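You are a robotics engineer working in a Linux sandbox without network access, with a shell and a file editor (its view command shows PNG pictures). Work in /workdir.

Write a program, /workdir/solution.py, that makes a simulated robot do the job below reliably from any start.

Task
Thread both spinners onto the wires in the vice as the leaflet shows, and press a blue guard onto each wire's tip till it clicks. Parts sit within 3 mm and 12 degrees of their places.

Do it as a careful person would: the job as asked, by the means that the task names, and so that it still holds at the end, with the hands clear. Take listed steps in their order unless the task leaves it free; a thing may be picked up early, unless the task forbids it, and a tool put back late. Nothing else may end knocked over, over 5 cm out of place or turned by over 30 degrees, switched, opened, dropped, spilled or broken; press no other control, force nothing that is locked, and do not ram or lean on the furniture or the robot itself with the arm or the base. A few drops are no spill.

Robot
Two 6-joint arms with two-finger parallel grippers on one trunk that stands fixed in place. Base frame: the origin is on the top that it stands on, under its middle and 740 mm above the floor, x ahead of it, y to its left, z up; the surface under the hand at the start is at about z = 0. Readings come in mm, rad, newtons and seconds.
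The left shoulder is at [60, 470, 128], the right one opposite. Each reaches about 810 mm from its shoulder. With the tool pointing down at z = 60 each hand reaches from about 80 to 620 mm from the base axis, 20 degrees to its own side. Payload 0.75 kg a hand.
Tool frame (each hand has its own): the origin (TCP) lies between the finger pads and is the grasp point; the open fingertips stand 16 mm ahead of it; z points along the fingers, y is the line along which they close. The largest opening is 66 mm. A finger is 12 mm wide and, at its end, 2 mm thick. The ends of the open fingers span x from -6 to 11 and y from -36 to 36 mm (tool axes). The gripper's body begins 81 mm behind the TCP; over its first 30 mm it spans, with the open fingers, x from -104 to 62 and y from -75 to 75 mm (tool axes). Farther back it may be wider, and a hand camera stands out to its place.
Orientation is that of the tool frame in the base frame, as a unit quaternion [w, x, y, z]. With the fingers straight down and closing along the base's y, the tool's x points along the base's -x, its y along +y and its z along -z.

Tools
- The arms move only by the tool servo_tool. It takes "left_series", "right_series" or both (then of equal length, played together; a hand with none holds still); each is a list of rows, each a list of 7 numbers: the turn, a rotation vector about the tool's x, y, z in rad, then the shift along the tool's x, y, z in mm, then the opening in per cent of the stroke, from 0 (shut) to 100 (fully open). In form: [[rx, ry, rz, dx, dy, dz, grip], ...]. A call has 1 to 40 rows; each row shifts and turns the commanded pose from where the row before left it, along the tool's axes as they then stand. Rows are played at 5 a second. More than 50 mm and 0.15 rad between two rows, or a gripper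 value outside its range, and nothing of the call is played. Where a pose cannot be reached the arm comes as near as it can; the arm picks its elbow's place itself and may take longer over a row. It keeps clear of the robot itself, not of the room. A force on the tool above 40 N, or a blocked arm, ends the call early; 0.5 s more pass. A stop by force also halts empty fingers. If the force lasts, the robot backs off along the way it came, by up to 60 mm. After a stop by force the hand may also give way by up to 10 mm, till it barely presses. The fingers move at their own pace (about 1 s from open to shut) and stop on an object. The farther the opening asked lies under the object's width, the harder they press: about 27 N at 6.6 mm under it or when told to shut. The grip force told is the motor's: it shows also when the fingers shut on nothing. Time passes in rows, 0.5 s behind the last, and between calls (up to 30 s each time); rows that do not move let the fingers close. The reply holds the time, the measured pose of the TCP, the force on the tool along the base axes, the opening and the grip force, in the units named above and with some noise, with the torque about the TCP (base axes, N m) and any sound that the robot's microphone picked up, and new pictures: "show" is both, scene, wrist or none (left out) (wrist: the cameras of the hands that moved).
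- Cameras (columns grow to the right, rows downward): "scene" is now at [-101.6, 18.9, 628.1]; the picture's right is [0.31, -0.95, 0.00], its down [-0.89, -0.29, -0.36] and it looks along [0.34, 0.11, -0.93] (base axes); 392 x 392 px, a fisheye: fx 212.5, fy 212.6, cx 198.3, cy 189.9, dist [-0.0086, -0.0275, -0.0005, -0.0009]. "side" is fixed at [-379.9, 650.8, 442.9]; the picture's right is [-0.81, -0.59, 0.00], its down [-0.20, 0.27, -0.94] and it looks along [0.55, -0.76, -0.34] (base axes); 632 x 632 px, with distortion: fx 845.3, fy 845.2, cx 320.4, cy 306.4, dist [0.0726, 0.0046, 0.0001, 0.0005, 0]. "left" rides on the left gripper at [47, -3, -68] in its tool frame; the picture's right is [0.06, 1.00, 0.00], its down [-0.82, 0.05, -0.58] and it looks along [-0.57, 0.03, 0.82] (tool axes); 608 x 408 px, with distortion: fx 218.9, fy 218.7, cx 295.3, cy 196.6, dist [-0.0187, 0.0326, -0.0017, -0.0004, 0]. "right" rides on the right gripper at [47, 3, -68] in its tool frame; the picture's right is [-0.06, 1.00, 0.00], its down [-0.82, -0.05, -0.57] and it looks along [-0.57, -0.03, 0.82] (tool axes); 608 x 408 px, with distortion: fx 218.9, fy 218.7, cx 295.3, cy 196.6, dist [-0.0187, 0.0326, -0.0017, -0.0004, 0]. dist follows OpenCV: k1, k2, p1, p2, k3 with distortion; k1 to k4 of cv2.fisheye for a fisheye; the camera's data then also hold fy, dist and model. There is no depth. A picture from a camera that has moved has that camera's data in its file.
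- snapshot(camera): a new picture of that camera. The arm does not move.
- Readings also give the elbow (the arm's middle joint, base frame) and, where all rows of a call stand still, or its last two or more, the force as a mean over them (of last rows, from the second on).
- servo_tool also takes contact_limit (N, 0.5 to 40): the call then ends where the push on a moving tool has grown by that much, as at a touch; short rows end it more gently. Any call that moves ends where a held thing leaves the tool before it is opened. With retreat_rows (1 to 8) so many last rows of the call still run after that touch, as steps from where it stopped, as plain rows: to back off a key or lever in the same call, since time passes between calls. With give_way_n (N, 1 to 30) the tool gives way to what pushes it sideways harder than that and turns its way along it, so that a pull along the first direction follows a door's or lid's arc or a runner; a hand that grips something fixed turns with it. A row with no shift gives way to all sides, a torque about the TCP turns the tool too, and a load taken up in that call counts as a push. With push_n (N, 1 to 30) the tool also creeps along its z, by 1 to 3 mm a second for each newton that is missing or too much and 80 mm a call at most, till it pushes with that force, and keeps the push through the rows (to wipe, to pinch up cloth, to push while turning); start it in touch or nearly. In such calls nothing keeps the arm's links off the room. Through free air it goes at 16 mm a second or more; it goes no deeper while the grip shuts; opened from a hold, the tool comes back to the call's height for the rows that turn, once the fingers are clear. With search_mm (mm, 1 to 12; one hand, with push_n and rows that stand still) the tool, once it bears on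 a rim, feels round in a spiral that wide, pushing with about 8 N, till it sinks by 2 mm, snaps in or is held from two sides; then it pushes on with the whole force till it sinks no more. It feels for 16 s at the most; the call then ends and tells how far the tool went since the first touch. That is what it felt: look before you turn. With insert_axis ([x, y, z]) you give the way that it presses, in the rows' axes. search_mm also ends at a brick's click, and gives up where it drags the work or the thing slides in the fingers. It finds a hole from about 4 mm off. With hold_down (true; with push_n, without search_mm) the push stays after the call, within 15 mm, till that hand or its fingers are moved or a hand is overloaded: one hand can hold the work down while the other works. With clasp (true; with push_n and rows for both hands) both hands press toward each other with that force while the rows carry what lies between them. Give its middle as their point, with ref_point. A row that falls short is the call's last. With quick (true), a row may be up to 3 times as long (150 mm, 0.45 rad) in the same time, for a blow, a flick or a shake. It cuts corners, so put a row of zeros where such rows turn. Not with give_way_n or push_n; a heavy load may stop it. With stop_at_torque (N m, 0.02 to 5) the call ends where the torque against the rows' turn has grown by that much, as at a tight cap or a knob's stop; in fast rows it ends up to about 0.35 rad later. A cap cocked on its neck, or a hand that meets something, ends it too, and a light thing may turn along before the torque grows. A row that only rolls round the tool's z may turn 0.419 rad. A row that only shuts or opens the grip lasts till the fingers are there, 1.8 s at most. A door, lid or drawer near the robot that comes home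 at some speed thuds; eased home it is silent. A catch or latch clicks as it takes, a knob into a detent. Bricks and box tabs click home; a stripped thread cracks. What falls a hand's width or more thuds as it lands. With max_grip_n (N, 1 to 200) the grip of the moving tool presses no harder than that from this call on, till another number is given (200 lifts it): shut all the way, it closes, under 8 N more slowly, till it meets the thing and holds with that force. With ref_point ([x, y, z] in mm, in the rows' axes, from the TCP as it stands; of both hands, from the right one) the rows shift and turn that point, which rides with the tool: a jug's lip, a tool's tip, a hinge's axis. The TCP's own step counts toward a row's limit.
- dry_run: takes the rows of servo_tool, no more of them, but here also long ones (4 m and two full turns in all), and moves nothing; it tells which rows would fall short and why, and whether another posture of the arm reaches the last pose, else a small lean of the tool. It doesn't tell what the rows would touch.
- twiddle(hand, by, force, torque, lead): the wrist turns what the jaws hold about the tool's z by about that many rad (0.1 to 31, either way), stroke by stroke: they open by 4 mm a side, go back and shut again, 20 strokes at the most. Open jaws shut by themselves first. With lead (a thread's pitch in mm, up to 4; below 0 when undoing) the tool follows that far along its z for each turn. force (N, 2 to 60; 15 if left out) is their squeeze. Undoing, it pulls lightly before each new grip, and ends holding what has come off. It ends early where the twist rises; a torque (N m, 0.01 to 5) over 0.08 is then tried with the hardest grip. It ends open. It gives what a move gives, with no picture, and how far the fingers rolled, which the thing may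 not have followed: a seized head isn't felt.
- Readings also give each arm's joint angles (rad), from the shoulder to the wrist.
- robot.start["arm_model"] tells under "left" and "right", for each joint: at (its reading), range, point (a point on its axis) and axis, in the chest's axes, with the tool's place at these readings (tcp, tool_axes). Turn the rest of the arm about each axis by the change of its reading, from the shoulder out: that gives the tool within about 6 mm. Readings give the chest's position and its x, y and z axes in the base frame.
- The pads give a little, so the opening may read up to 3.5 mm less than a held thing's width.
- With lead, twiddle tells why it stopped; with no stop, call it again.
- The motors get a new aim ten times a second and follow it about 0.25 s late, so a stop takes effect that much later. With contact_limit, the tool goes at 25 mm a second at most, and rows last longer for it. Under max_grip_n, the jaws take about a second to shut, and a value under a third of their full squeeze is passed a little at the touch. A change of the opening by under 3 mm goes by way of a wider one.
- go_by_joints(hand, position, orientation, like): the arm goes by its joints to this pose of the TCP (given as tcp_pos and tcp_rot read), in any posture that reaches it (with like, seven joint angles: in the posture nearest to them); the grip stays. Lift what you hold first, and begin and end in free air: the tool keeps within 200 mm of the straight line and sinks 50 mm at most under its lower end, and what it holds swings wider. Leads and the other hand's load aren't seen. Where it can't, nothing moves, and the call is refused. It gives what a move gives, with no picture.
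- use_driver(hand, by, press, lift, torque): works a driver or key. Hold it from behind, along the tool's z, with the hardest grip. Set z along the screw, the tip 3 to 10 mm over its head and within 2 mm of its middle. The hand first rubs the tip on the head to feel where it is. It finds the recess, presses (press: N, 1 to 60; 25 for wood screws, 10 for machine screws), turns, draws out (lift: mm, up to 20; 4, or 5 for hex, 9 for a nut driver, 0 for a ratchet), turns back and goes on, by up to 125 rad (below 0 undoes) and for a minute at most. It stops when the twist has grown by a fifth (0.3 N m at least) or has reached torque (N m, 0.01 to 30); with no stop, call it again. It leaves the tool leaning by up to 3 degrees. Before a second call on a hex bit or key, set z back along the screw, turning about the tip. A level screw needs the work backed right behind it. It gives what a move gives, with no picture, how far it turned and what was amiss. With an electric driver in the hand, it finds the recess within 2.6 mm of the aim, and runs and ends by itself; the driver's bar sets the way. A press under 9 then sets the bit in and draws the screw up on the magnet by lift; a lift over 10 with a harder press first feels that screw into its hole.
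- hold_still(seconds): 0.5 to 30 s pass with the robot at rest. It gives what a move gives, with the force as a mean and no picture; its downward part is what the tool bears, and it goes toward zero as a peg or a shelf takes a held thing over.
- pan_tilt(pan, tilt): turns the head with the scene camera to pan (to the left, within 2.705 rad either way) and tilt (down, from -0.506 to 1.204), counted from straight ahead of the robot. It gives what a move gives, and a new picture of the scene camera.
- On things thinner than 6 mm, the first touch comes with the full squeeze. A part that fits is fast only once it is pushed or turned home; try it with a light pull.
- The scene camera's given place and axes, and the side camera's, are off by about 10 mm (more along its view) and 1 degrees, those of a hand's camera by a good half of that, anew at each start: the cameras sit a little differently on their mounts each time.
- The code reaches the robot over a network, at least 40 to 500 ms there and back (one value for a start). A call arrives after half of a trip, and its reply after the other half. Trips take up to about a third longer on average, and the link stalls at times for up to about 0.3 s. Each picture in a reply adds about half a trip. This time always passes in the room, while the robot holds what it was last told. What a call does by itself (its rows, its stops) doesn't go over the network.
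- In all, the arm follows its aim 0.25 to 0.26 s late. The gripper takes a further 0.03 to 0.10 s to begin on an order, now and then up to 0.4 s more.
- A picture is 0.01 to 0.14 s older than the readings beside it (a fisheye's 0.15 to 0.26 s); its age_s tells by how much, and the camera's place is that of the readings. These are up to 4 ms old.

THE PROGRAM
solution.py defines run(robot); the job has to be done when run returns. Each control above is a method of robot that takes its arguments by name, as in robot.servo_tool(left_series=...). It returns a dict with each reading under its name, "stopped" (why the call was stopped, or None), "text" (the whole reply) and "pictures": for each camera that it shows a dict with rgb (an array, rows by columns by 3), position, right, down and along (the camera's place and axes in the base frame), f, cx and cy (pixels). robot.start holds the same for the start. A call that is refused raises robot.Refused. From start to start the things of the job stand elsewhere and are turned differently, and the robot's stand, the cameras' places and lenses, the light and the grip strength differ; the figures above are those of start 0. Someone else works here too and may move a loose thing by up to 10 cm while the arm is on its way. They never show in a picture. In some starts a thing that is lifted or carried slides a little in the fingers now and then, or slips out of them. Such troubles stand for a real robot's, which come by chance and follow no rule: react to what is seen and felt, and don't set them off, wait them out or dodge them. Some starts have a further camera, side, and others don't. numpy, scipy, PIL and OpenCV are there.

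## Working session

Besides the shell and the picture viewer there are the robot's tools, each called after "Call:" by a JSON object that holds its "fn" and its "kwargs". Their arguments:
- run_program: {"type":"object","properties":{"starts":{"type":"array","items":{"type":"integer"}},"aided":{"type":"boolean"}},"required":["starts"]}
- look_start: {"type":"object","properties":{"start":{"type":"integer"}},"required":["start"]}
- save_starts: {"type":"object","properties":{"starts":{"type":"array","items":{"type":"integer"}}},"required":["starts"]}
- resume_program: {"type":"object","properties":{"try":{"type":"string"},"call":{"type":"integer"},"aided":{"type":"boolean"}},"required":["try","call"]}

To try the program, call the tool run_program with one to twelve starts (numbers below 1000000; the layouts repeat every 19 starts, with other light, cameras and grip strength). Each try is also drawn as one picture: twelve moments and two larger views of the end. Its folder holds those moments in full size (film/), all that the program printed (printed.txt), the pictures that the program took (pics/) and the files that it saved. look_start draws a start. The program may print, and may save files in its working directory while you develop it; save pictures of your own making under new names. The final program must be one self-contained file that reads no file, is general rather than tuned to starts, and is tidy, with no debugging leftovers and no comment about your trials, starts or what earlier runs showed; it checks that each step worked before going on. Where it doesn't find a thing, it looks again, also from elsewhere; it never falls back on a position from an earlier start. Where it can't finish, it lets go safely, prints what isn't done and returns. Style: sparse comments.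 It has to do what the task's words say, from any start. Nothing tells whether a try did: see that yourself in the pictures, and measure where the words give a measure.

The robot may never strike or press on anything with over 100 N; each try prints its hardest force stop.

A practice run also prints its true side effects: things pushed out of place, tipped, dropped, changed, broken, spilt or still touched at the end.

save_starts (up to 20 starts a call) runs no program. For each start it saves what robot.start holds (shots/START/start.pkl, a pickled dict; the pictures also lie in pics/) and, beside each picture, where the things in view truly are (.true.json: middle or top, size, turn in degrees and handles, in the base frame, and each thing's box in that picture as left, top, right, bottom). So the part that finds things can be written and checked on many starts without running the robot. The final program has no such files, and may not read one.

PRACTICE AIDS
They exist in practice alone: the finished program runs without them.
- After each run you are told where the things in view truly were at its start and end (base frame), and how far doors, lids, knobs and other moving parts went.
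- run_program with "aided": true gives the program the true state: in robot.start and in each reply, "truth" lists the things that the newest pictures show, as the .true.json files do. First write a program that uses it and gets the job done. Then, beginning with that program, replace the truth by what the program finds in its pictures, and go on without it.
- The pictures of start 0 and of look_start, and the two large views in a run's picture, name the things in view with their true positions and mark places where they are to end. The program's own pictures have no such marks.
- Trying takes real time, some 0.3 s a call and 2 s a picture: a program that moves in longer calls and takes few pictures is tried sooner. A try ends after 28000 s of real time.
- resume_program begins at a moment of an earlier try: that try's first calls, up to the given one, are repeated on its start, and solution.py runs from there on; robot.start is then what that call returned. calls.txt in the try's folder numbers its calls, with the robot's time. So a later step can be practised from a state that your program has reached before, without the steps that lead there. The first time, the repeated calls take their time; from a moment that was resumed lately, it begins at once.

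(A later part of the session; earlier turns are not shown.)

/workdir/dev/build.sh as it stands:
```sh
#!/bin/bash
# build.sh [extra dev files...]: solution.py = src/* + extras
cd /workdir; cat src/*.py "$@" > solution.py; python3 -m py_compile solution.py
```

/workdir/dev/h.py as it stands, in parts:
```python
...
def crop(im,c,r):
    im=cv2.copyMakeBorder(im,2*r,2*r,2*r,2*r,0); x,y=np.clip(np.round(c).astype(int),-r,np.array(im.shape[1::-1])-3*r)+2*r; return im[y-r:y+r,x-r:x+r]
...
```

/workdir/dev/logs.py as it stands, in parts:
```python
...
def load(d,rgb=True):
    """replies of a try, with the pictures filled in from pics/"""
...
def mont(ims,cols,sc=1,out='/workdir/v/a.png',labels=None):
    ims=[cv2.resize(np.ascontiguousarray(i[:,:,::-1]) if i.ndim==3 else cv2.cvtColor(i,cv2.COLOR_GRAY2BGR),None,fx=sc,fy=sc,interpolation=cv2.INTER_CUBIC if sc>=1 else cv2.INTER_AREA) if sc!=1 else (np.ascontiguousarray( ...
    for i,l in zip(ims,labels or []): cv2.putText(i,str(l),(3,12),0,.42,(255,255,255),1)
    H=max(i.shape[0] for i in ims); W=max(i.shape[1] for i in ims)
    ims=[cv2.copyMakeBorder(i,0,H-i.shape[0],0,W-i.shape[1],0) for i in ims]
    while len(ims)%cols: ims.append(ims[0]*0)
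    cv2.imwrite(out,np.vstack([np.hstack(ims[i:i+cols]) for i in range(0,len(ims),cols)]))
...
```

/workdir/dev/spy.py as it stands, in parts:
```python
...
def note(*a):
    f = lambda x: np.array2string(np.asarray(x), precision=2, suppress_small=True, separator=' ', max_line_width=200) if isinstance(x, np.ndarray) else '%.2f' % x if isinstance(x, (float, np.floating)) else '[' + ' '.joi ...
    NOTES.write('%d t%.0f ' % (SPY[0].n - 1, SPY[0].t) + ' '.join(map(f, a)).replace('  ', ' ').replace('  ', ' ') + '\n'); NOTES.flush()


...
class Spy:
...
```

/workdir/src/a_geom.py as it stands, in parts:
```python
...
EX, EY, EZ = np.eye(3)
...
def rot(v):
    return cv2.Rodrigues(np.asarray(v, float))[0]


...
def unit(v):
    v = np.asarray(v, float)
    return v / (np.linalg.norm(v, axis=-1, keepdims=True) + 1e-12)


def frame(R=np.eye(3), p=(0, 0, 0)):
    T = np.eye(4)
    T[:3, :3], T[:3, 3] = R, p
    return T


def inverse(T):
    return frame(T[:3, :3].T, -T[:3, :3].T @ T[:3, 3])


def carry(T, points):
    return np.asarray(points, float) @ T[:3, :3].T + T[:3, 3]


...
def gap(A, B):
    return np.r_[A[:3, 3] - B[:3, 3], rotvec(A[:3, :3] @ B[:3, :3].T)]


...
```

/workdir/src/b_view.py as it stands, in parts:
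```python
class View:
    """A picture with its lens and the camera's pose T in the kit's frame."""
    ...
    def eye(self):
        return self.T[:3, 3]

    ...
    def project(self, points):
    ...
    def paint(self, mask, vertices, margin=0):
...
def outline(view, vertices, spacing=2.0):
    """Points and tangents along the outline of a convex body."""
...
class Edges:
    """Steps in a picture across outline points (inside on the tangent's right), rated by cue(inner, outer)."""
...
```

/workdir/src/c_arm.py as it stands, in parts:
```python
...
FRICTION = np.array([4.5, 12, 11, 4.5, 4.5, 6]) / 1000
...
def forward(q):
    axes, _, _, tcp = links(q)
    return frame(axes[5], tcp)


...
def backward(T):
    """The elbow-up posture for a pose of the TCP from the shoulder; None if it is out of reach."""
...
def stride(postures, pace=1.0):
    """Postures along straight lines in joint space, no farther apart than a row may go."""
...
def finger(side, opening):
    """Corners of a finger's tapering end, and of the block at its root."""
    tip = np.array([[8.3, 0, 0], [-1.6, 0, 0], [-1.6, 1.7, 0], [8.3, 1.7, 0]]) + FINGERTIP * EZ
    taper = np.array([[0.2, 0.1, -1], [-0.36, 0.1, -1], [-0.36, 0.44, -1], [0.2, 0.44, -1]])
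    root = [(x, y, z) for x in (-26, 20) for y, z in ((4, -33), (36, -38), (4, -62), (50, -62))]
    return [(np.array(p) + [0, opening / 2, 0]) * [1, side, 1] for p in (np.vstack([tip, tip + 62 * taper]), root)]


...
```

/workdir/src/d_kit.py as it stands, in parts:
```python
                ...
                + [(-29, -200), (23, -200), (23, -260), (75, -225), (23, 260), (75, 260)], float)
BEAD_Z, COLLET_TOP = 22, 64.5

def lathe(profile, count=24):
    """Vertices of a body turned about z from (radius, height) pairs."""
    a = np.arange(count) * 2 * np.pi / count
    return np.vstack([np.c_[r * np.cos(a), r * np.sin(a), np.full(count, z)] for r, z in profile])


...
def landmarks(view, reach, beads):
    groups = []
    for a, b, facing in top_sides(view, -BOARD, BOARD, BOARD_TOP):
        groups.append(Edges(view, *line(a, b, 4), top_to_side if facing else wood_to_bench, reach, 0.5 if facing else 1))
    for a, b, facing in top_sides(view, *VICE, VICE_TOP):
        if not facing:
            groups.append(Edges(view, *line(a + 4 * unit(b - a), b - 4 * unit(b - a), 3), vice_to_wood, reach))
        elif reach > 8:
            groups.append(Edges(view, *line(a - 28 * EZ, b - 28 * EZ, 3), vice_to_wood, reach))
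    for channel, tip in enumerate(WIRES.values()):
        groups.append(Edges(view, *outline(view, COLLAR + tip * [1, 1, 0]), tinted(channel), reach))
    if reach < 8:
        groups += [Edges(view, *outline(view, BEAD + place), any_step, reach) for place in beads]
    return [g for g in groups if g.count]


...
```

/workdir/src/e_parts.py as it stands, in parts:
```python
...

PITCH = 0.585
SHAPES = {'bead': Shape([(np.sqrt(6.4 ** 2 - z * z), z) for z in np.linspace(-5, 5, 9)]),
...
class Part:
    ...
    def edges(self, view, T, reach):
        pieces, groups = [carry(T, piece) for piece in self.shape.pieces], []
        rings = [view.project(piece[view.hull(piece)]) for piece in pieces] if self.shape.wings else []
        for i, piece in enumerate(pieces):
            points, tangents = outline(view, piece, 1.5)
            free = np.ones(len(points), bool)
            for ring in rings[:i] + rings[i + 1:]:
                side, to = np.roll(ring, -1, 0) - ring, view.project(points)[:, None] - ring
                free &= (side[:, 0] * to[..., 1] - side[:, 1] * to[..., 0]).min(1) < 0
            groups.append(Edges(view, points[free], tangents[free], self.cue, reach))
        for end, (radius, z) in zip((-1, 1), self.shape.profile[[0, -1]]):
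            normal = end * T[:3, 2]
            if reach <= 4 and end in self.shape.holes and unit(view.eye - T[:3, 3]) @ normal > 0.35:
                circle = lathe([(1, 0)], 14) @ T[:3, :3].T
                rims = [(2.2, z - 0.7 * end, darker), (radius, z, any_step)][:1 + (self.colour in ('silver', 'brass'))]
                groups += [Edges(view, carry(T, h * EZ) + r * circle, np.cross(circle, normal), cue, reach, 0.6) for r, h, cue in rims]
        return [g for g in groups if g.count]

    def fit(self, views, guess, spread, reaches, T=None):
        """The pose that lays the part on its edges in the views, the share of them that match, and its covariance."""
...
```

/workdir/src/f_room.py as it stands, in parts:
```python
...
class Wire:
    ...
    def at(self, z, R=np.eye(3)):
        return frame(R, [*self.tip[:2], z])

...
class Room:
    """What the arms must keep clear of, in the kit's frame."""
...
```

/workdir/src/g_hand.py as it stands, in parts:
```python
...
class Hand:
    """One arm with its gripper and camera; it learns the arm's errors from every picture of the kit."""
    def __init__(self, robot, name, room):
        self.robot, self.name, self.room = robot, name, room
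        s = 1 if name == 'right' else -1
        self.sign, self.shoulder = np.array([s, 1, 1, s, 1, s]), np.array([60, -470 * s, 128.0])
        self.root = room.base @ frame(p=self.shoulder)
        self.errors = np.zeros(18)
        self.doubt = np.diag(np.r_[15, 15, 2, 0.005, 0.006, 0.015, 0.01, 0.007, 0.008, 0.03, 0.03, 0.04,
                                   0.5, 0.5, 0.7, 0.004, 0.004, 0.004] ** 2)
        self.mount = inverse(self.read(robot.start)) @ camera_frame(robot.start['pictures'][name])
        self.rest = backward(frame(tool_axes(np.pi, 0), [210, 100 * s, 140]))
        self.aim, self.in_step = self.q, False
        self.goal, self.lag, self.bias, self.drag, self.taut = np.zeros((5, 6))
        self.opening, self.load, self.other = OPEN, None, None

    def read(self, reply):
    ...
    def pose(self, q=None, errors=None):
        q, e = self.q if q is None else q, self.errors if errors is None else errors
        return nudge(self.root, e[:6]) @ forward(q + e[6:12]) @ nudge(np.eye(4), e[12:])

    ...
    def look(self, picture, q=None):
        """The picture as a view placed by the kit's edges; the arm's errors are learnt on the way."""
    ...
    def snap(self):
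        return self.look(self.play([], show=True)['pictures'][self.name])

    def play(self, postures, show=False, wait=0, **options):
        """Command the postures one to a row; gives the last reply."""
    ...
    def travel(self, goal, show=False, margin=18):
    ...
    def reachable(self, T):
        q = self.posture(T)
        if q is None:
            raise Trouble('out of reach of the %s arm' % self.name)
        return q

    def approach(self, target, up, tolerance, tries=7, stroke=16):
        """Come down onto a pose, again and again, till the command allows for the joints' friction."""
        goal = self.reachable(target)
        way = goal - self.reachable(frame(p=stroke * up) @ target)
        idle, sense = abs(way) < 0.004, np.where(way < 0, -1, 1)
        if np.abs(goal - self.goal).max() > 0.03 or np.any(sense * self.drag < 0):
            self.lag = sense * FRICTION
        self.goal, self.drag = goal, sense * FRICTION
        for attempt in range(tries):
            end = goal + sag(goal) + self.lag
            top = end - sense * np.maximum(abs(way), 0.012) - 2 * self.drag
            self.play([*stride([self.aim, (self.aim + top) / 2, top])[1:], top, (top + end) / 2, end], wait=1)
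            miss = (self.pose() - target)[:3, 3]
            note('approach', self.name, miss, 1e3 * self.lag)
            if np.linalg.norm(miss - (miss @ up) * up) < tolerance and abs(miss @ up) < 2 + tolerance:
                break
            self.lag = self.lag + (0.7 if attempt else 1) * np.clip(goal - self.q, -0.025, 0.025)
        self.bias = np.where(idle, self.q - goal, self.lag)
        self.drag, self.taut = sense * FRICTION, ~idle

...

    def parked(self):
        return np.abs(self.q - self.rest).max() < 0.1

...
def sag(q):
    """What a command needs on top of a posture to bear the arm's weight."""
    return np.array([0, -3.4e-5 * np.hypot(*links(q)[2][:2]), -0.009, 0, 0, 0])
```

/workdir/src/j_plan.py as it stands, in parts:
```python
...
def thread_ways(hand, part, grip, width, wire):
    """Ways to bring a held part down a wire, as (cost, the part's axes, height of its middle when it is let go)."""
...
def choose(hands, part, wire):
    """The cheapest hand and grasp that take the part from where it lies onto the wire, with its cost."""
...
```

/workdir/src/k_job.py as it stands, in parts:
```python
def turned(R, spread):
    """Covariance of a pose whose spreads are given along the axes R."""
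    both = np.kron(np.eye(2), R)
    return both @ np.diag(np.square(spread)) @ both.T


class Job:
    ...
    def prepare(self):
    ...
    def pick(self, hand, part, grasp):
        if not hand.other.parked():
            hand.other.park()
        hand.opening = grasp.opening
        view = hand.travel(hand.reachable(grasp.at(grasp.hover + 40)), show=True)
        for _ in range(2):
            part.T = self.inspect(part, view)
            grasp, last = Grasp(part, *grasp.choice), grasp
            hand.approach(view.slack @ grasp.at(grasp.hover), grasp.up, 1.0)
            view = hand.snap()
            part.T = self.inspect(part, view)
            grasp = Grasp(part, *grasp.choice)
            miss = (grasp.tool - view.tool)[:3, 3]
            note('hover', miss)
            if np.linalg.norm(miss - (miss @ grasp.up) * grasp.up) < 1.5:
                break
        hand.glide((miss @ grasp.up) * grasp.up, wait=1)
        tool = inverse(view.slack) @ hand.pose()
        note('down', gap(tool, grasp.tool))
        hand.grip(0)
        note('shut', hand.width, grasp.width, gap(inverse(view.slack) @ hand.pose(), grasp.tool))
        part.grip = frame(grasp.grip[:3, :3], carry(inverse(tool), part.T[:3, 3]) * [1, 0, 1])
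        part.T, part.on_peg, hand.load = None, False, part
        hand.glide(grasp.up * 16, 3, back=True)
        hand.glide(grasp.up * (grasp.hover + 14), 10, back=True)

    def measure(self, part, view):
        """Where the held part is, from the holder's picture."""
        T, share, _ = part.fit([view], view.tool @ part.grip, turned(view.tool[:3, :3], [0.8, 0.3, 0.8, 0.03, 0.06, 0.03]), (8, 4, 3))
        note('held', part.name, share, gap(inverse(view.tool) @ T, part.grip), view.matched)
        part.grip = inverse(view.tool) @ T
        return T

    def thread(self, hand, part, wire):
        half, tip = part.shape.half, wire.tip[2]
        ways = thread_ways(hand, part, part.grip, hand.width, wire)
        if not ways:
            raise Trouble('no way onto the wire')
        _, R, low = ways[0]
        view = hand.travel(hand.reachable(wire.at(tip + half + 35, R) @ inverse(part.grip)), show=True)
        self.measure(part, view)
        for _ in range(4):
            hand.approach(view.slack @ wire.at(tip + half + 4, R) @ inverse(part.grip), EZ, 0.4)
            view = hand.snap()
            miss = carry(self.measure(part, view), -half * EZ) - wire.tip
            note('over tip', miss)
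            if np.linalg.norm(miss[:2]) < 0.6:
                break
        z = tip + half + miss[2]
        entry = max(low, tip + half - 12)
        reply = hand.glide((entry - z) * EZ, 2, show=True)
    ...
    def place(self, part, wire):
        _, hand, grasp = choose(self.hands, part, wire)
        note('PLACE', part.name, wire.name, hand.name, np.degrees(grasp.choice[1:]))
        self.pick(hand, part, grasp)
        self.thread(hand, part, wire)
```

Call:
{"fn": "run_program", "kwargs": {"starts": [0,1], "aided": true}}

```text
start 0: the program ran to its end; ended at 439 s after 172 calls; force stops 0; side effects: none; picture: runs/011_start0/film.png
truly, at the start (base frame, mm): red sleeve middle [92.0, 95.0, 18.0], turned 121.0 degrees; black bead middle [193.0, 149.0, 22.0], turned -90.0 degrees; yellow bead middle [245.0, 89.0, 22.0], turned -90.0 degrees; brass bell weight middle [185.0, -85.0, 16.0], turned 139.0 degrees; red bead middle [141.0, 149.0, 22.0], turned -90.0 degrees; silver twin blade middle [39.0, -214.0, 6.0], turned -9.0 degrees; red bead middle [245.0, 209.0, 22.0], turned -90.0 degrees; green sleeve middle [337.0, -97.0, 9.0], turned 81.0 degrees; white bead middle [193.0, 89.0, 22.0], turned -90.0 degrees; silver spinner body middle [155.0, -230.0, 19.0], turned 57.0 degrees; orange bead middle [245.0, 149.0, 22.0], turned -90.0 degrees; yellow bead middle [141.0, 89.0, 22.0], turned -90.0 degrees; brass twin blade middle [285.0, -190.0, 6.0], turned -106.0 degrees; black bead middle [193.0, 209.0, 22.0], turned -90.0 degrees; blue tip guard middle [151.0, 268.0, 8.0], turned -160.0 degrees; blue tip guard middle [329.0, 99.0, 8.0], turned -39.0 degrees
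truly, at the end (base frame, mm): red sleeve middle [120.0, -1.0, 76.0], turned 23.0 degrees; black bead middle [120.0, -1.0, 90.0], turned -167.0 degrees; brass spinner body middle [120.0, 0.0, 108.0], turned 56.0 degrees; yellow bead middle [245.0, 89.0, 22.0], turned -90.0 degrees; brass bell weight middle [185.0, -85.0, 16.0], turned 139.0 degrees; red bead middle [141.0, 149.0, 22.0], turned -90.0 degrees; silver twin blade middle [39.0, -214.0, 6.0], turned -9.0 degrees; red bead middle [245.0, 209.0, 22.0], turned -90.0 degrees; green sleeve middle [120.0, -101.0, 76.0], turned 108.0 degrees; white bead middle [120.0, -100.0, 90.0], turned -86.0 degrees; silver spinner body middle [119.0, -101.0, 105.0], turned -142.0 degrees; orange bead middle [245.0, 149.0, 22.0], turned -90.0 degrees; yellow bead middle [141.0, 89.0, 22.0], turned -90.0 degrees; brass twin blade middle [285.0, -190.0, 6.0], turned -106.0 degrees; black bead middle [193.0, 209.0, 22.0], turned -90.0 degrees; blue tip guard middle [151.0, 268.0, 8.0], turned -160.0 degrees

start 1: the program ran to its end; ended at 118 s after 39 calls; force stops 0; side effects: none; picture: runs/011_start1/film.png
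truly, at the start (base frame, mm): red sleeve middle [362.0, -34.0, 9.0], turned 34.0 degrees; black bead middle [243.0, 149.0, 22.0], turned -90.0 degrees; brass spinner body middle [94.0, -185.0, 13.0], turned 148.0 degrees; yellow bead middle [295.0, 89.0, 22.0], turned -90.0 degrees; brass bell weight middle [345.0, -243.0, 7.0], turned 166.0 degrees; red bead middle [191.0, 149.0, 22.0], turned -90.0 degrees; silver twin blade middle [145.0, -207.0, 15.0], turned 34.0 degrees; red bead middle [295.0, 209.0, 22.0], turned -90.0 degrees; green sleeve middle [396.0, -130.0, 9.0], turned 96.0 degrees; white bead middle [243.0, 89.0, 22.0], turned -90.0 degrees; silver spinner body middle [153.0, -259.0, 19.0], turned 54.0 degrees; orange bead middle [295.0, 149.0, 22.0], turned -90.0 degrees; yellow bead middle [191.0, 89.0, 22.0], turned -90.0 degrees; brass twin blade middle [142.0, -325.0, 15.0], turned 152.0 degrees; black bead middle [243.0, 209.0, 22.0], turned -90.0 degrees; blue tip guard middle [290.0, -158.0, 17.0], turned 85.0 degrees
truly, at the end (base frame, mm): red sleeve middle [376.0, -108.0, 9.0], turned 34.0 degrees; black bead middle [243.0, 149.0, 22.0], turned -90.0 degrees; brass spinner body middle [94.0, -185.0, 13.0], turned 148.0 degrees; yellow bead middle [295.0, 89.0, 22.0], turned -90.0 degrees; brass bell weight middle [345.0, -243.0, 7.0], turned 166.0 degrees; red bead middle [191.0, 149.0, 22.0], turned -90.0 degrees; silver twin blade middle [145.0, -207.0, 15.0], turned 34.0 degrees; red bead middle [295.0, 209.0, 22.0], turned -90.0 degrees; green sleeve middle [396.0, -130.0, 9.0], turned 96.0 degrees; white bead middle [243.0, 89.0, 22.0], turned -90.0 degrees; silver spinner body middle [153.0, -259.0, 19.0], turned 54.0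 degrees; orange bead middle [295.0, 149.0, 22.0], turned -90.0 degrees; yellow bead middle [191.0, 89.0, 22.0], turned -90.0 degrees; brass twin blade middle [142.0, -325.0, 15.0], turned 152.0 degrees; black bead middle [243.0, 209.0, 22.0], turned -90.0 degrees; blue tip guard middle [290.0, -158.0, 17.0], turned 85.0 degrees
the red sleeve is not where it was
```

```bash
cd /workdir; cut -c1-150 runs/011_start0/notes.txt | sed -n '2,200p' | sed 's/approach \(left\|right\)/ap/' | awk '{ if ($3=="ap") { printf "%s ", $4 $5 "," $6 "," $7; } else print "\n" $0 }' | grep -v '^$' | cut -c1-170
```

```text
35 t80 PLACE red sleeve long right [135. 16. 0.]
37 t112 inspect red sleeve 0.84 [ 0.04 -0.09 -0.08 -0. -0. -0. ] 134.72
[-0.87-1.09,-2.26],[-4.5 [0.780.49,0.36],[-5.01 
40 t118 inspect red sleeve 0.72 [-0.12 -0.08 -0.13 -0.01 -0. -0. ] 69.13
40 t118 hover [ -1.12 -0.36 -17.3 ]
41 t120 down [ 1.48 0.03 -0.17 0.01 0. -0.01]
42 t121 shut 9.00 10.00 [ 1.09 -1.81 -2.68 -0. 0. -0.01]
46 t137 held red sleeve 0.77 [-0.22 -0.08 -0.27 -0.01 0.03 -0. ] 253.50
[0.41,-0.48,-2.22] [0.21,-0.13,0.51] 
49 t142 held red sleeve 0.69 [ 0.04 -0.03 -0. -0. -0. -0. ] 267.32
49 t142 over tip [ 0.68 -0.33 3.98]
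[0.860.19,0.24],[ [-0.850.11,0.38],[ [0.87,-0.88,-0.53] [-1.190.29,-0.43],[ [0.260.53,0.73],[ [-0.1-0.97,-0.92],[ [-0.120.15,0.2,] 
57 t157 held red sleeve 0.69 [ 0.04 -0.01 0.01 0. -0. -0. ] 257.48
57 t157 over tip [-0.14 0.16 4.25]
58 t160 held red sleeve 0.67 [ 0.04 0.08 -0.12 0.01 -0. 0. ] 258.82
58 t160 entered [-0.35 -0.37 3.47] [-0.60 3.30 2.50] None
59 t164 held red sleeve 0.59 [ 0.01 0.01 -0.23 -0. -0. -0. ] 185.53
59 t164 low [-0.04 -0.13 5.94] [-0.90 0.30 2.30]
61 t169 on wire 0.54 [-0.44 0.14 -0.84 -0.04 0.04 -0. ]
61 t169 PLACE green sleeve short right [ 0. 24. 0.]
62 t174 inspect green sleeve 0.84 [-0.8 0.77 -0.03 0. 0. -0. ] 15.69
[-0.37-1.22,-3.08],[-4.5 [0.090.2,0.6,] 
65 t179 inspect green sleeve 0.69 [ 0.07 -0.52 -0.06 -0. 0.01 0. ] 11.63
65 t179 hover [ 0.24 0.33 -17.21]
66 t182 down [ 0.4 -0.27 1.1 0. -0.01 -0. ]
67 t183 shut 9.40 10.00 [-0.02 -0.96 -0.66 -0. -0.01 -0. ]
70 t189 held green sleeve 0.33 [ 1.35 0.11 1.4 0.01 -0.1 0.01] 281.77
[-0.48-1.11,-3.11],[-4.5 [-0.05-0.48,-0.47],[-5.61 [0.380.35,0.69],[-6.92 [-0.19-0.12,0.01],[-6.5 
75 t198 held green sleeve 0.52 [-0.75 -0.15 -1.04 -0.01 0.05 -0.01] 284.20
75 t198 over tip [-0.57 -1.27 4.36]
[-0.18-1.74,-2.94],[-4.5 [-0.021.29,-0.16],[-6.13 [0.51,0.,-0.4 [0.04,-0.45,0.17] [-0.510.24,-0.45],[-4. [-0.39-0.34,0.33],[-5.62 [0.590.4,0.03],[-5.86 
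83 t213 held green sleeve 0.36 [ 0.09 -0.05 -0.41 -0. 0. -0. ] 275.67
83 t213 over tip [0.61 0.51 4.22]
[-0.52-0.72,0.13],[-4.18 [0.06,-0.57,-0.3 [-0.080.19,0.62],[-7.12 
87 t220 held green sleeve 0.40 [ 0.16 0. -0.35 0. -0. 0. ] 274.82
87 t220 over tip [0.01 0.18 4.71]
88 t223 held green sleeve 0.41 [ 0.28 0.06 -0.27 0. -0.01 0. ] 269.65
88 t223 entered [-0.02 -0.02 0.5 ] [0.20 1.00 2.10] None
89 t227 held green sleeve 0.21 [ 0.91 0. 0.77 -0.01 -0.04 -0.01] 208.48
89 t227 low [0.89 0.66 1.13] [-0.20 -0.40 2.60]
91 t232 on wire 0.37 [-0.29 -0.45 -0.54 0.01 -0.01 0.01]
91 t232 PLACE black bead long left [270. 16. 0.]
93 t245 inspect black bead 0.86 [-0. 0.1 -0.03 0. 0. 0. ] 243.72
[-0.251.52,-3.54],[-4.5 [0.49,-0.21,1.05] 
96 t250 inspect black bead 0.86 [ 0.06 -0.09 -0.01 0. 0. -0. ] 214.72
96 t250 hover [ -0.41 0.3 -13.5 ]
97 t252 down [ 0.78 -1.27 0.2 -0. -0. 0. ]
98 t254 shut 11.60 12.80 [-0.33 -1.03 -0.23 -0. 0. 0. ]
101 t260 held black bead 0.54 [-0.14 0.07 0.91 0. -0. -0. ] 317.03
[2.12,0.28,-2.89] [-0.030.43,-0.34],[ [0.64,-0.22,-0.37] [-0.260.04,0.5,] 
106 t269 held black bead 0.57 [-0.25 -0.09 0.52 -0.01 0.01 -0. ] 286.83
106 t269 over tip [-0.43 0.05 3.97]
107 t272 held black bead 0.57 [ 0.06 0.1 0.03 0. 0. -0. ] 281.36
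107 t272 entered [ 0.3 -0.11 0.7 ] [2.20 -9.30 2.30] None
108 t276 held black bead 0.55 [-0.3 -0.08 0.68 -0.01 -0.01 -0. ] 257.71
108 t276 low [ 0.97 -0.23 10.7 ] [0.20 0.60 2.20]
110 t282 on wire 0.57 [ 0.47 0.16 0.22 -0.01 0.01 -0. ]
110 t282 PLACE white bead short right [135. 16. 0.]
112 t291 inspect white bead 0.59 [-0.11 -0.2 -0.09 -0. -0. 0. ] 232.24
[-0.41-2.2,-1.89],[-4.5 [-1.-1.11,-0.51],[-3.24 [-0.27-0.08,-0.77],[ 
116 t298 inspect white bead 0.72 [ 0.06 0.01 -0.01 0. -0. -0. ] 179.09
116 t298 hover [ 0.68 0.94 -10.77]
117 t300 down [-0.02 0.06 2.47 0. -0. -0.01]
118 t301 shut 11.90 12.80 [ 0.84 -1.53 -0.49 -0. 0. -0.01]
121 t308 held white bead 0.57 [0.81 0.12 0.97 0. 0.01 0. ] 312.60
[-0.77-2.71,-1.8,] [-0.260.09,-0.74],[-2.55 
124 t313 held white bead 0.71 [-0.12 -0.04 0.46 0. 0.02 0. ] 302.04
124 t313 over tip [-0.29 0.09 2.45]
125 t316 held white bead 0.76 [-0.15 -0.01 0.31 0. 0.03 0. ] 289.61
125 t316 entered [0.54 0.5 0.96] [-0.10 -0.20 2.60] None
126 t320 held white bead 0.59 [-0.33 -0.15 0.66 -0.01 0.01 -0. ] 224.38
126 t320 low [ 0.46 -0.13 0.1 ] [0.90 0.00 3.30]
128 t325 on wire 0.83 [ 0.21 0.56 0.67 -0. 0. -0.02]
128 t325 PLACE brass body long right [30. 16. 0.]
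129 t335 inspect brass body 0.54 [ 0.31 -0.9 -0.02 -0. -0.01 -0. ] 135.86
[-1.83-2.1,-0.26],[-4.5 [0.74,0.67,-1.16] 
132 t340 inspect brass body 0.59 [-0.42 -0.02 -0.36 -0. 0. 0. ] 82.10
132 t340 hover [ -1.03 -0.73 -20.22]
133 t343 down [ 0.75 0.22 0.68 -0. -0. -0. ]
134 t344 shut 12.00 13.97 [ 0.84 -0.59 -0.69 -0.01 -0.01 -0. ]
137 t357 held brass body 0.73 [-0.1 -0.01 0.21 0. 0.01 0. ] 241.17
[-1.82-0.36,-2.04],[ [-0.21-0.6,0.21],[ [0.38,-0.34,0.86] [-0.360.21,-0.54],[ [0.17,-0.33,0.47] 
143 t368 held brass body 0.69 [-0.04 -0.02 0.18 -0. 0.01 -0. ] 226.65
143 t368 over tip [ 0.39 -0.15 4.31]
144 t371 held brass body 0.73 [-0.02 0.01 -0. 0. 0.01 0. ] 225.14
144 t371 entered [-0.43 -0.4 2.09] [1.30 4.40 2.50] None
145 t375 held brass body 0.64 [-0.02 0.04 -0.23 0. -0. 0. ] 213.55
145 t375 low [0.24 0.46 7.92] [-0.60 -0.20 2.20]
147 t380 on wire 0.58 [-0.31 0.64 0.06 0.04 0.03 -0.08]
147 t380 PLACE silver body short right [195. 16. 0.]
148 t387 inspect silver body 0.53 [-0.77 -1.08 0.01 -0.01 0. 0. ] 127.68
[-2.960.34,-0.2,] [-0.11-0.68,0.03],[-10.36 
151 t392 inspect silver body 0.55 [-0.01 0.15 0.14 -0.01 0. -0. ] 28.11
151 t392 hover [ 0.02 0.47 -18.18]
152 t394 down [ 0.51 -0.39 0.43 0.01 -0. 0. ]
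153 t395 shut 12.10 13.97 [-0.12 -0.63 -0.32 0.01 -0. -0. ]
156 t405 held silver body 0.57 [-1.13 -0.07 0.03 0. -0.11 0. ] 310.69
[-2.330.48,-1.79],[-4.5 [0.510.22,0.95],[ [0.17,-0.2,0.05] 
160 t412 held silver body 0.33 [ 1.08 -0.4 0.75 -0. 0. -0. ] 360.68
160 t412 over tip [ 1.59 -0.21 3.63]
[0.07,-0.76,0.17] [-0.15-0.43,0.24],[-8.13 [-0.380.2,-0.58],[-7.78 [0.730.39,1.11],[-9.61 [0.37,0.45,-1.97] [0.07,-0.69,-0.85] [-0.30.28,1.11],[-7.29 
168 t427 held silver body 0.30 [ 0.3 -0.24 0.07 -0. 0.04 -0. ] 365.59
168 t427 over tip [0.24 0.48 5.18]
169 t430 held silver body 0.34 [-0.35 -0.33 0.18 -0. -0.03 0. ] 303.20
169 t430 entered [ 0.15 0.58 -0.11] [1.60 0.80 3.60] None
170 t434 held silver body 0.40 [-0.94 -0. -0.43 -0. -0.03 -0. ] 178.50
170 t434 low [-0.17 0.79 0.82] [2.00 -0.30 2.80]
172 t439 on wire 0.53 [-0.61 0.75 -0.21 0.06 -0.03 -0.04]
```

```bash
cd /workdir; cat > dev/rv.py <<'E'
from dev.h import *
def looks(run):
    """views of a job run: dict call number -> View"""
    L=load(run); f=open('/workdir/runs/'+run+'/extra.pkl','rb'); by={p['sum']:(r,p) for r in L for p in r.get('pictures',{}).values()}; out={}
    while True:
        try: d=pickle.load(f)
        except EOFError: break
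        if 'sum' in d and d['sum'] in by: r,p=by[d['sum']]; out[r['n']]=dict(d,pic=p,reply=r)
    return L,out
def mk(d):
    v=View(pic(d['pic']),d['T']); v.tool=d['tool']
    for side in (-1,1):
        for P in finger(side,d['width']): v.paint(v.hidden,carry(v.tool,P),2)
    return v
def draw(v,part,T,im,M=None,col=(255,0,255)):
    for piece in part.shape.pieces:
        P=outline(v,carry(T,piece),1.0)[0]
        for x,y in (M(v.project(P)) if M else v.project(P)):
            if 0<=x<im.shape[1]-1 and 0<=y<im.shape[0]-1: im[int(round(y)),int(round(x))]=col
if __name__=='__main__':
    L,D=looks(sys.argv[1]); ns=[int(a) for a in sys.argv[4:]]
    mont([pic(D[n]['pic'])['rgb'] for n in ns],int(sys.argv[2]),float(sys.argv[3]),labels=ns)
E
grep -E "over tip|entered|low|on wire" runs/011_start0/notes.txt | awk '{print $1,$3}' | tr '\n' ';'
```

```text
35 found;49 over;57 over;58 entered;59 low;61 on;75 over;83 over;87 over;88 entered;89 low;91 on;106 over;107 entered;108 low;110 on;124 over;125 entered;126 low;128 on;143 over;144 entered;145 low;147 on;160 over;168 over;169 entered;170 low;172 on;
```

```bash
cd /workdir; cat > dev/tmp.py <<'E'
from dev.rv import *
L,D=looks('011_start0'); ims=[]; ns=[57,58,59,87,88,89,106,107,108,143,144,145,168,169,170]
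for n in ns:
    d=D[n]; v=mk(d); T=d['tool']@d['load'][1]; c=v.project(T[:3,3]); im=crop(pic(d['pic'])['rgb'],c,40); ims.append(im)
mont(ims,6,3,labels=ns,out='/workdir/v/a.png')
mont([pic(D[n]['pic'])['rgb'] for n in (57,87,106,168,110,172)],3,0.8,out='/workdir/v/b.png')
E
python3 -m dev.tmp
```

```text
(no output)
```

View /workdir/v/a.png

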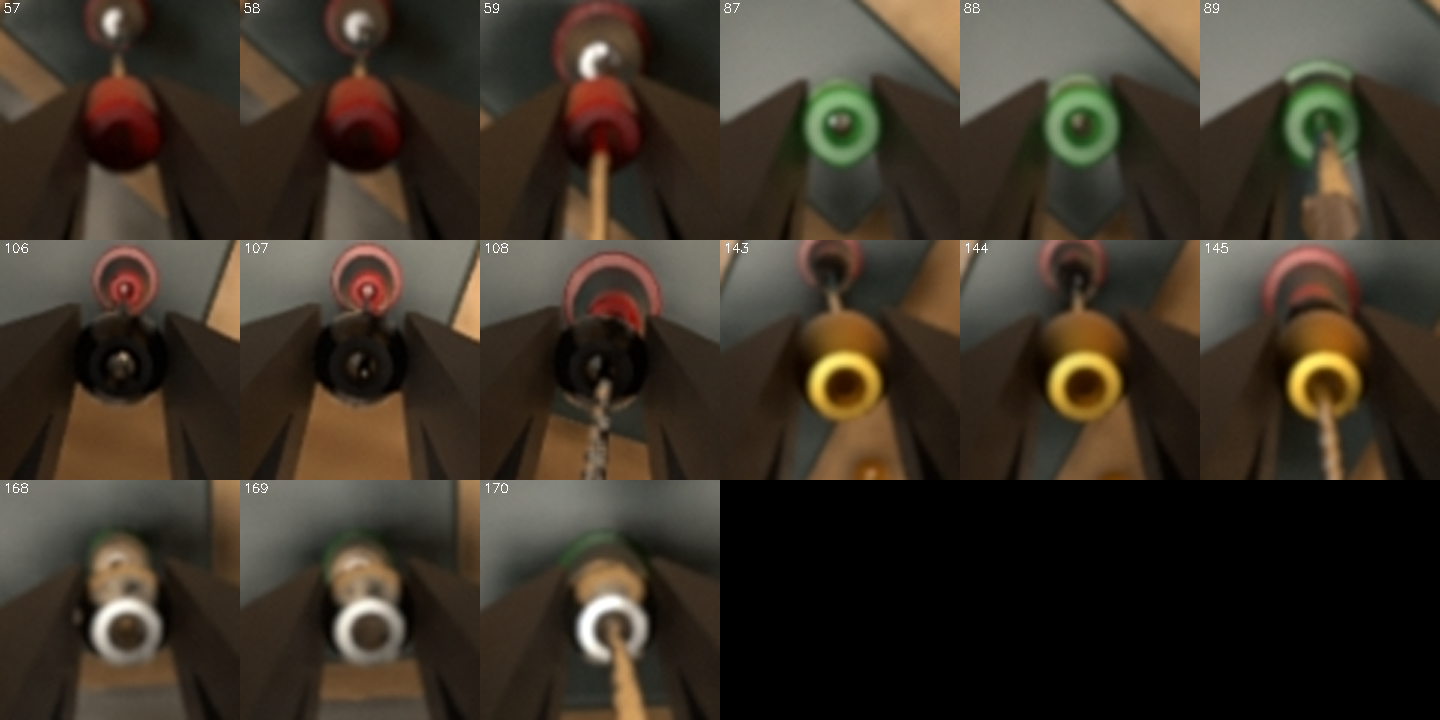

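View /workdir/v/b.png

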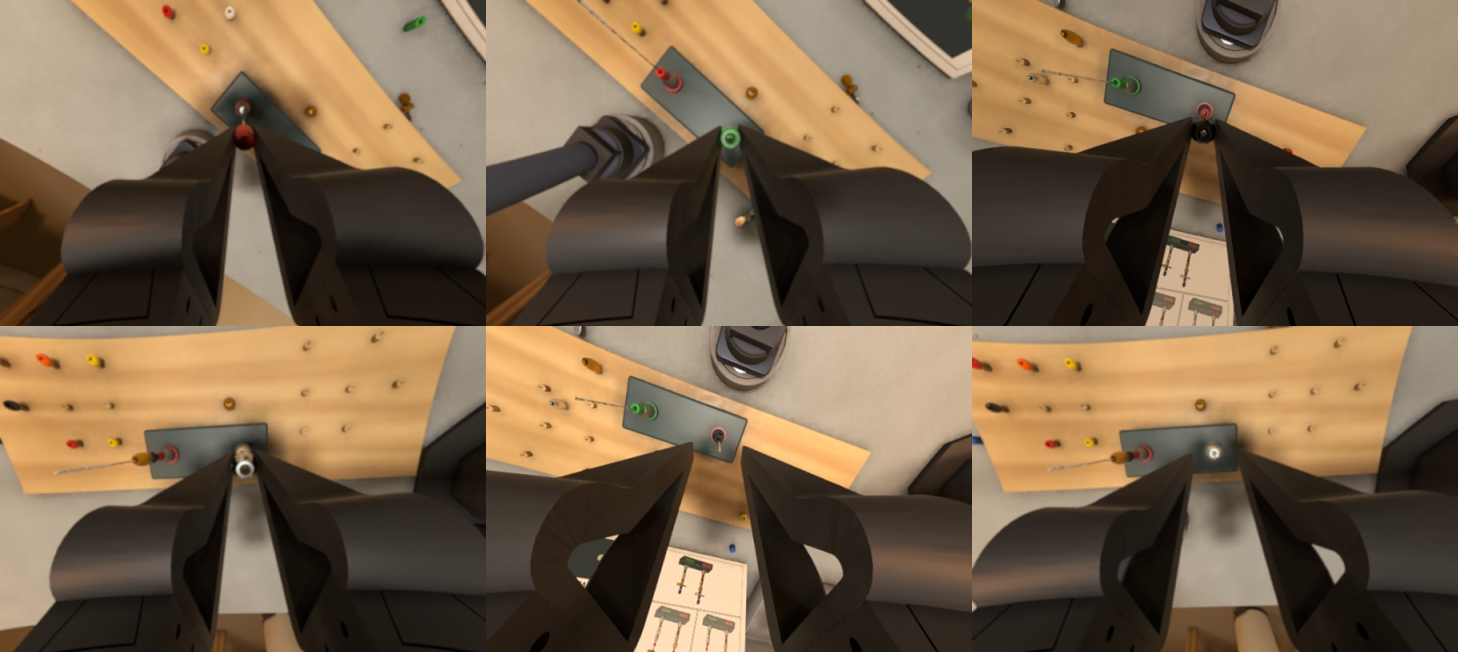

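```bash
cd /workdir; cat > dev/tmp.py <<'E'
from dev.rv import *
L,D=looks('011_start0')
# reconstruct commanded pose
from dev.tp import R0
room=Room(np.eye(4),[]); H={n:Hand(R0(L),n,room) for n in ('left','right')}; C={}
for r in L:
    if r['name']=='go_by_joints':
        k=r['kw']; w,x,y,z=k['orientation']; C[k['hand']]=frame(Rotation.from_quat([x,y,z,w]).as_matrix(),np.array(k['position'])-H[k['hand']].shoulder)
    if r['name']=='servo_tool':
        for n in H:
            for row in r['kw'].get(n+'_series',[]): C[n]=C[n]@frame(rot(row[:3]),row[3:6])
            if n+'_series' in r['kw'] and r['n'] in (56,57,58,59,60,61,87,88,89,90,105,106,107,108,109,143,144,145,146,168,169,170):
                H[n].read(r); qc=backward(C[n]); print(r['n'],n[0],'cmd z %.1f'%C[n][2,3],'e',(1e3*(qc-H[n].q)).round(),'dp',(C[n]-forward(H[n].q))[:3,3].round(1),'F',r[n+'_wrist_force'],r[n+'_moment'],'q',H[n].q,len(r['kw'][n+'_series']))
E
python3 -m dev.tmp
```

```text
56 r cmd z 98.9 e [ -2. -25.  -7.  -7.   2.  12.] dp [ 2.4 -1.5 14.5] F [0.1, 8.2, 2.3] [-0.08, 0.01, 0.03] q [ 1.53  0.24  1.33 -0.17  1.36 -2.44] 6
57 r cmd z 98.9 e [ -2. -25.  -8.  -7.   2.  11.] dp [ 2.3 -1.4 14.4] F [0.5, 7.8, 2.5] [-0.07, 0.03, 0.04] q [ 1.53  0.24  1.33 -0.17  1.36 -2.43] 1
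58 r cmd z 77.4 e [ 0. -9. -5. -2. -1.  6.] dp [0.2 0.6 5.8] F [-0.6, 3.3, 2.5] [-0.11, 0.06, 0.05] q [ 1.53  0.23  1.38 -0.17  1.31 -2.42] 10
59 r cmd z 2.9 e [ 1. -2. -7. -2.  1.  7.] dp [0.2 1.8 3.5] F [-0.9, 0.3, 2.3] [-0.1, 0.04, 0.06] q [ 1.53  0.27  1.57 -0.18  1.08 -2.38] 16
60 r cmd z 2.9 e [ 1. -3. -7. -4.  1.  6.] dp [0.4 1.9 4.1] F [-0.2, -0.4, 1.5] [0.08, -0.03, 0.0] q [ 1.53  0.27  1.57 -0.18  1.08 -2.38] 1
61 r cmd z 112.6 e [  0. -23. -28.  -0.   7.  -3.] dp [-0.   1.2 20.1] F [0.1, 0.0, -3.5] [0.07, -0.03, -0.07] q [ 1.53  0.25  1.29 -0.17  1.41 -2.44] 15
87 r cmd z 68.1 e [ -6.   4. -10.  -3.   1.   4.] dp [2.4 2.2 2.2] F [-0.9, 0.1, 1.8] [-0.08, 0.04, 0.03] q [ 1.61 -0.17  1.96 -0.4   1.04 -2.22] 1
88 r cmd z 51.3 e [ 1.  4. -9. -7. -1.  9.] dp [0.4 2.9 2. ] F [0.2, 1.0, 2.1] [-0.1, -0.02, -0.01] q [ 1.61 -0.16  2.   -0.41  0.99 -2.2 ] 10
89 r cmd z -25.6 e [-0.  2. -5. -3. -7.  1.] dp [-0.1  2.8  1.3] F [-0.2, -0.4, 2.6] [-0.11, 0.0, 0.02] q [ 1.62 -0.06  2.16 -0.51  0.76 -2.03] 17
90 r cmd z -25.6 e [-0.  2. -6. -3. -5.  1.] dp [-0.   2.9  1.5] F [-0.1, 1.5, 3.0] [-0.12, 0.0, -0.02] q [ 1.61 -0.06  2.16 -0.51  0.75 -2.03] 1
105 l cmd z 95.9 e [ -8. -31.  -2.   1.  -2.   1.] dp [-4.   1.3 15.3] F [2.9, -9.8, 2.9] [0.06, 0.02, 0.03] q [-1.32  0.43  1.06 -0.23  1.7  -1.61] 6
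106 l cmd z 95.9 e [ -8. -31.  -3.   2.  -2.  -1.] dp [-3.9  1.2 15.3] F [3.1, -9.2, 2.4] [0.07, 0.03, 0.04] q [-1.32  0.42  1.06 -0.23  1.7  -1.61] 1
107 l cmd z 80.0 e [ -0. -31.  -0.  -2.  -2.   8.] dp [-1.   1.6 14.6] F [2.2, -9.3, 2.3] [0.08, 0.02, 0.08] q [-1.32  0.42  1.11 -0.22  1.64 -1.6 ] 9
108 l cmd z 4.2 e [  0. -10.   4.  -5.  -9.   9.] dp [-0.5 -1.1  3.8] F [0.2, 0.6, 2.2] [0.11, -0.05, 0.1] q [-1.32  0.43  1.32 -0.22  1.42 -1.54] 17
109 l cmd z 4.2 e [  0. -11.   4.  -5.  -9.   5.] dp [-0.5 -1.   4.2] F [-0.5, 1.3, 1.4] [0.08, -0.02, 0.03] q [-1.32  0.43  1.32 -0.22  1.42 -1.53] 1
143 r cmd z 102.8 e [ -6. -22.  -9.  -0.   0. -10.] dp [ 2.6 -0.9 13.4] F [0.5, 7.2, 2.0] [-0.07, 0.0, -0.1] q [1.37 0.24 1.32 0.18 1.37 2.35] 1
144 r cmd z 83.0 e [  0. -13.  -4.  -4.  -5.  -3.] dp [0.9 0.7 7.6] F [1.3, 4.4, 2.5] [-0.11, -0.01, -0.05] q [1.37 0.23 1.37 0.19 1.32 2.33] 10
145 r cmd z 0.7 e [ 1. -2. -2. -2. -8. -4.] dp [0.4 2.  2. ] F [-0.6, -0.2, 2.2] [-0.11, -0.01, 0.01] q [1.37 0.27 1.58 0.21 1.07 2.28] 18
146 r cmd z 0.7 e [ 1. -2. -6. -4. -1. -4.] dp [0.5 1.5 2.9] F [0.7, 2.1, 2.0] [-0.1, -0.03, 0.01] q [1.37 0.27 1.58 0.21 1.06 2.28] 1
168 r cmd z 68.9 e [-8. -1. -2. -6. -0.  1.] dp [4.1 0.2 1.4] F [-0.6, -0.2, 1.8] [-0.08, 0.05, 0.02] q [ 1.65  0.05  1.67 -0.4   1.45 -1.49] 1
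169 r cmd z 50.4 e [ 0. -1.  1.  1. -5.  5.] dp [-0.5  0.6 -0.2] F [1.6, 0.8, 3.6] [-0.06, 0.01, 0.04] q [ 1.65  0.07  1.71 -0.41  1.41 -1.47] 10
170 r cmd z -12.4 e [ 1. -1.  3.  1. -9.  4.] dp [-1.   0.7 -0.9] F [2.0, -0.3, 2.8] [-0.1, 0.0, 0.04] q [ 1.65  0.13  1.84 -0.43  1.23 -1.39] 14
```

```bash
cd /workdir; python3 - <<'E'
s=open('/workdir/src/g_hand.py').read()
a=s.index("    def approach("); b=s.index("    def parked(self):")
s=s[:a]+'''    def approach(self, target, up, tolerance, tries=7):
        """Come down onto a pose, again and again, till the command allows for the joints' friction."""
        goal = self.reachable(target)
        way = goal - self.reachable(frame(p=16 * up) @ target)
        if np.abs(goal - self.goal).max() > 0.03:
            self.sense, self.lag, self.rounds = np.where(way < 0, -1, 1), np.zeros(6), 0
        self.goal, drag = goal, self.sense * FRICTION
        for _ in range(tries):
            end = goal + sag(goal) + self.lag + drag
            top = end - self.sense * np.maximum(way * self.sense, 0.012) - 2 * drag
            self.play([*stride([self.aim, (self.aim + top) / 2, top])[1:], top, (top + end) / 2, end], wait=1)
            miss = (self.pose() - target)[:3, 3]
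            note('approach', miss, 1e3 * (goal - self.q))
            if np.linalg.norm(miss - (miss @ up) * up) < tolerance and abs(miss @ up) < 1.5 + tolerance:
                break
            self.rounds += 1
            self.lag = self.lag + max(0.9 / self.rounds, 0.4) * np.clip(goal - self.q, -0.025, 0.025)

    def glide(self, shift, step=4.0, **options):
        """Go on in a straight line from where the last approach or glide ended."""
        start, count = self.pose(self.goal), int(np.linalg.norm(shift) / step) + 1
        path = np.array([self.reachable(frame(p=shift * t) @ start) for t in np.linspace(0, 1, count + 1)])
        sense = np.clip(np.gradient(path, axis=0) * count / np.linalg.norm(shift) / 0.0003, -1, 1)
        bias = sense * FRICTION + np.maximum(sense * self.sense, 0) * self.lag
        self.goal = path[-1]
        return self.play([q + sag(q) + b for q, b in zip(path, bias)], **options)

    def grip(self, opening, **options):
        """Move the fingers, with the joints' commands in the middle of their friction."""
        self.play([self.q + sag(self.q)])
        self.opening = opening
        return self.play([], wait=1, **options)

'''+s[b:]
s=s.replace("self.goal, self.lag, self.bias, self.drag, self.taut = np.zeros((5, 6))","self.goal, self.lag, self.sense, self.rounds = np.zeros(6), np.zeros(6), np.ones(6), 0")
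open('/workdir/src/g_hand.py','w').write(s)
s=open('/workdir/src/e_parts.py').read()
a=s.index("        for end, (radius, z) in zip("); b=s.index("        return [g for g in groups if g.count]")
s=s[:a]+'''        circle = lathe([(1, 0)], 20) @ T[:3, :3].T
        for end, (radius, z) in zip((-1, 1), self.shape.profile[[0, -1]]):
            middle, normal = carry(T, z * EZ), end * T[:3, 2]
            distance = np.linalg.norm(view.eye - middle)
            if reach <= 4 and end in self.shape.holes and (view.eye - middle) @ normal > 0.35 * distance:
                rims = (BORE, radius)[:1 + (distance < 130 or self.colour in ('silver', 'brass'))]
                spokes = circle[::1 + (distance > 130)]
                groups += [Edges(view, middle + r * spokes, np.cross(spokes, normal), any_step, min(reach, 3)) for r in rims]
'''+s[b:]
s=s.replace("PITCH = 0.585","PITCH, BORE = 0.585, 2.55")
open('/workdir/src/e_parts.py','w').write(s)
s=open('/workdir/src/k_job.py').read()
s=s.replace(", back=True","").replace("""        T, share, _ = part.fit([view], view.tool @ part.grip, turned(""","""        view.hidden[:] = 0
        T, share, _ = part.fit([view], view.tool @ part.taken, turned(""").replace("gap(inverse(view.tool) @ T, part.grip), view.matched","gap(inverse(view.tool) @ T, part.taken), view.matched")
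s=s.replace("        part.grip = frame(grasp.grip","        tool = inverse(view.slack) @ hand.pose()\n        part.grip = part.taken = frame(grasp.grip").replace("EZ, 0.4)","EZ, 0.5)").replace("< 0.6:","< 0.75:")
open('/workdir/src/k_job.py','w').write(s)
E
sed -i 's/BEAD_Z, COLLET_TOP = 22, 64.5/BEAD_Z, COLLET_TOP = 22, 67/' src/d_kit.py
cat > dev/x2.py <<'E'


def over(job, hand, part, wire, off, first=False):
    half, tip = part.shape.half, wire.tip[2]
    _, R, low = thread_ways(hand, part, part.grip, hand.width, wire)[0] if first else job.way
    job.way = _, R, low
    view = hand.travel(hand.reachable(wire.at(tip + half + 35, R) @ inverse(part.grip)), show=True) if first else hand.snap()
    job.measure(part, view)
    d = (R @ part.grip[:3, :3].T); d = off[0] * unit(np.cross(d[:, 1], -EZ)) + off[1] * d[:, 1] * [1, 1, 0]
    for _ in range(3):
        hand.approach(view.slack @ frame(p=d) @ wire.at(tip + half + 4, R) @ inverse(part.grip), EZ, 0.5)
        view = hand.snap()
        miss = carry(job.measure(part, view), -half * EZ) - wire.tip
        if np.linalg.norm((miss - d)[:2]) < 0.6: break
    note('OVER', off, d, miss)
    return view, miss


def run(robot):
    job = Job(Spy(robot))
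    job.prepare()
    side = job.parts[0].T[0, 3] < 0
    LONG, SHORT = job.room.wires
    for part, wire in ([(job.parts[0], LONG), (job.parts[3], SHORT)] if side else []):
        _, hand, grasp = choose(job.hands, part, wire)
        job.pick(hand, part, grasp)
        for i, off in enumerate([(1.3, 0), (0, 1.3), (-2, 0), (0, -2), (2.7, 0), (0, 2.7), (-3.5, 0), (0, 0)]):
            view, miss = over(job, hand, part, wire, off, i == 0)
            r = hand.glide(-(miss[2] + 9) * EZ, 2, show=True)
            view = hand.look(r['pictures'][hand.name]); T = job.measure(part, view)
            note('IN', carry(T, -part.shape.half * EZ) - wire.tip, r[hand.name + '_wrist_force'], hand.width)
            hand.glide(22 * EZ, 4)
        job.thread(hand, part, wire)
    if not side:
        job.place(job.parts[12], LONG)
        for part, wire in ((job.parts[15], SHORT), (job.parts[16], LONG)):
            _, hand, grasp = choose(job.hands, part, wire)
            job.pick(hand, part, grasp)
            view, miss = over(job, hand, part, wire, (0, 0), True)
            z0 = hand.pose()[2, 3] - miss[2]
            for k in range(13):
                r = hand.glide(-(miss[2] + 4 if k == 0 else 3) * EZ, 2, show=k % 4 == 0)
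                note('PRESS', hand.pose(hand.goal)[:3, 3] - hand.pose()[:3, 3], hand.pose()[2, 3] - z0, r[hand.name + '_wrist_force'], hand.width)
                if k % 4 == 0: job.measure(part, hand.look(r['pictures'][hand.name]))
                if 'click' in r['text']: break
            hand.grip(26); hand.load = None; hand.goal = hand.q
            hand.glide(40 * EZ, 8, show=True)
E
dev/build.sh dev/spy.py dev/x2.py
```

```text
(no output)
```

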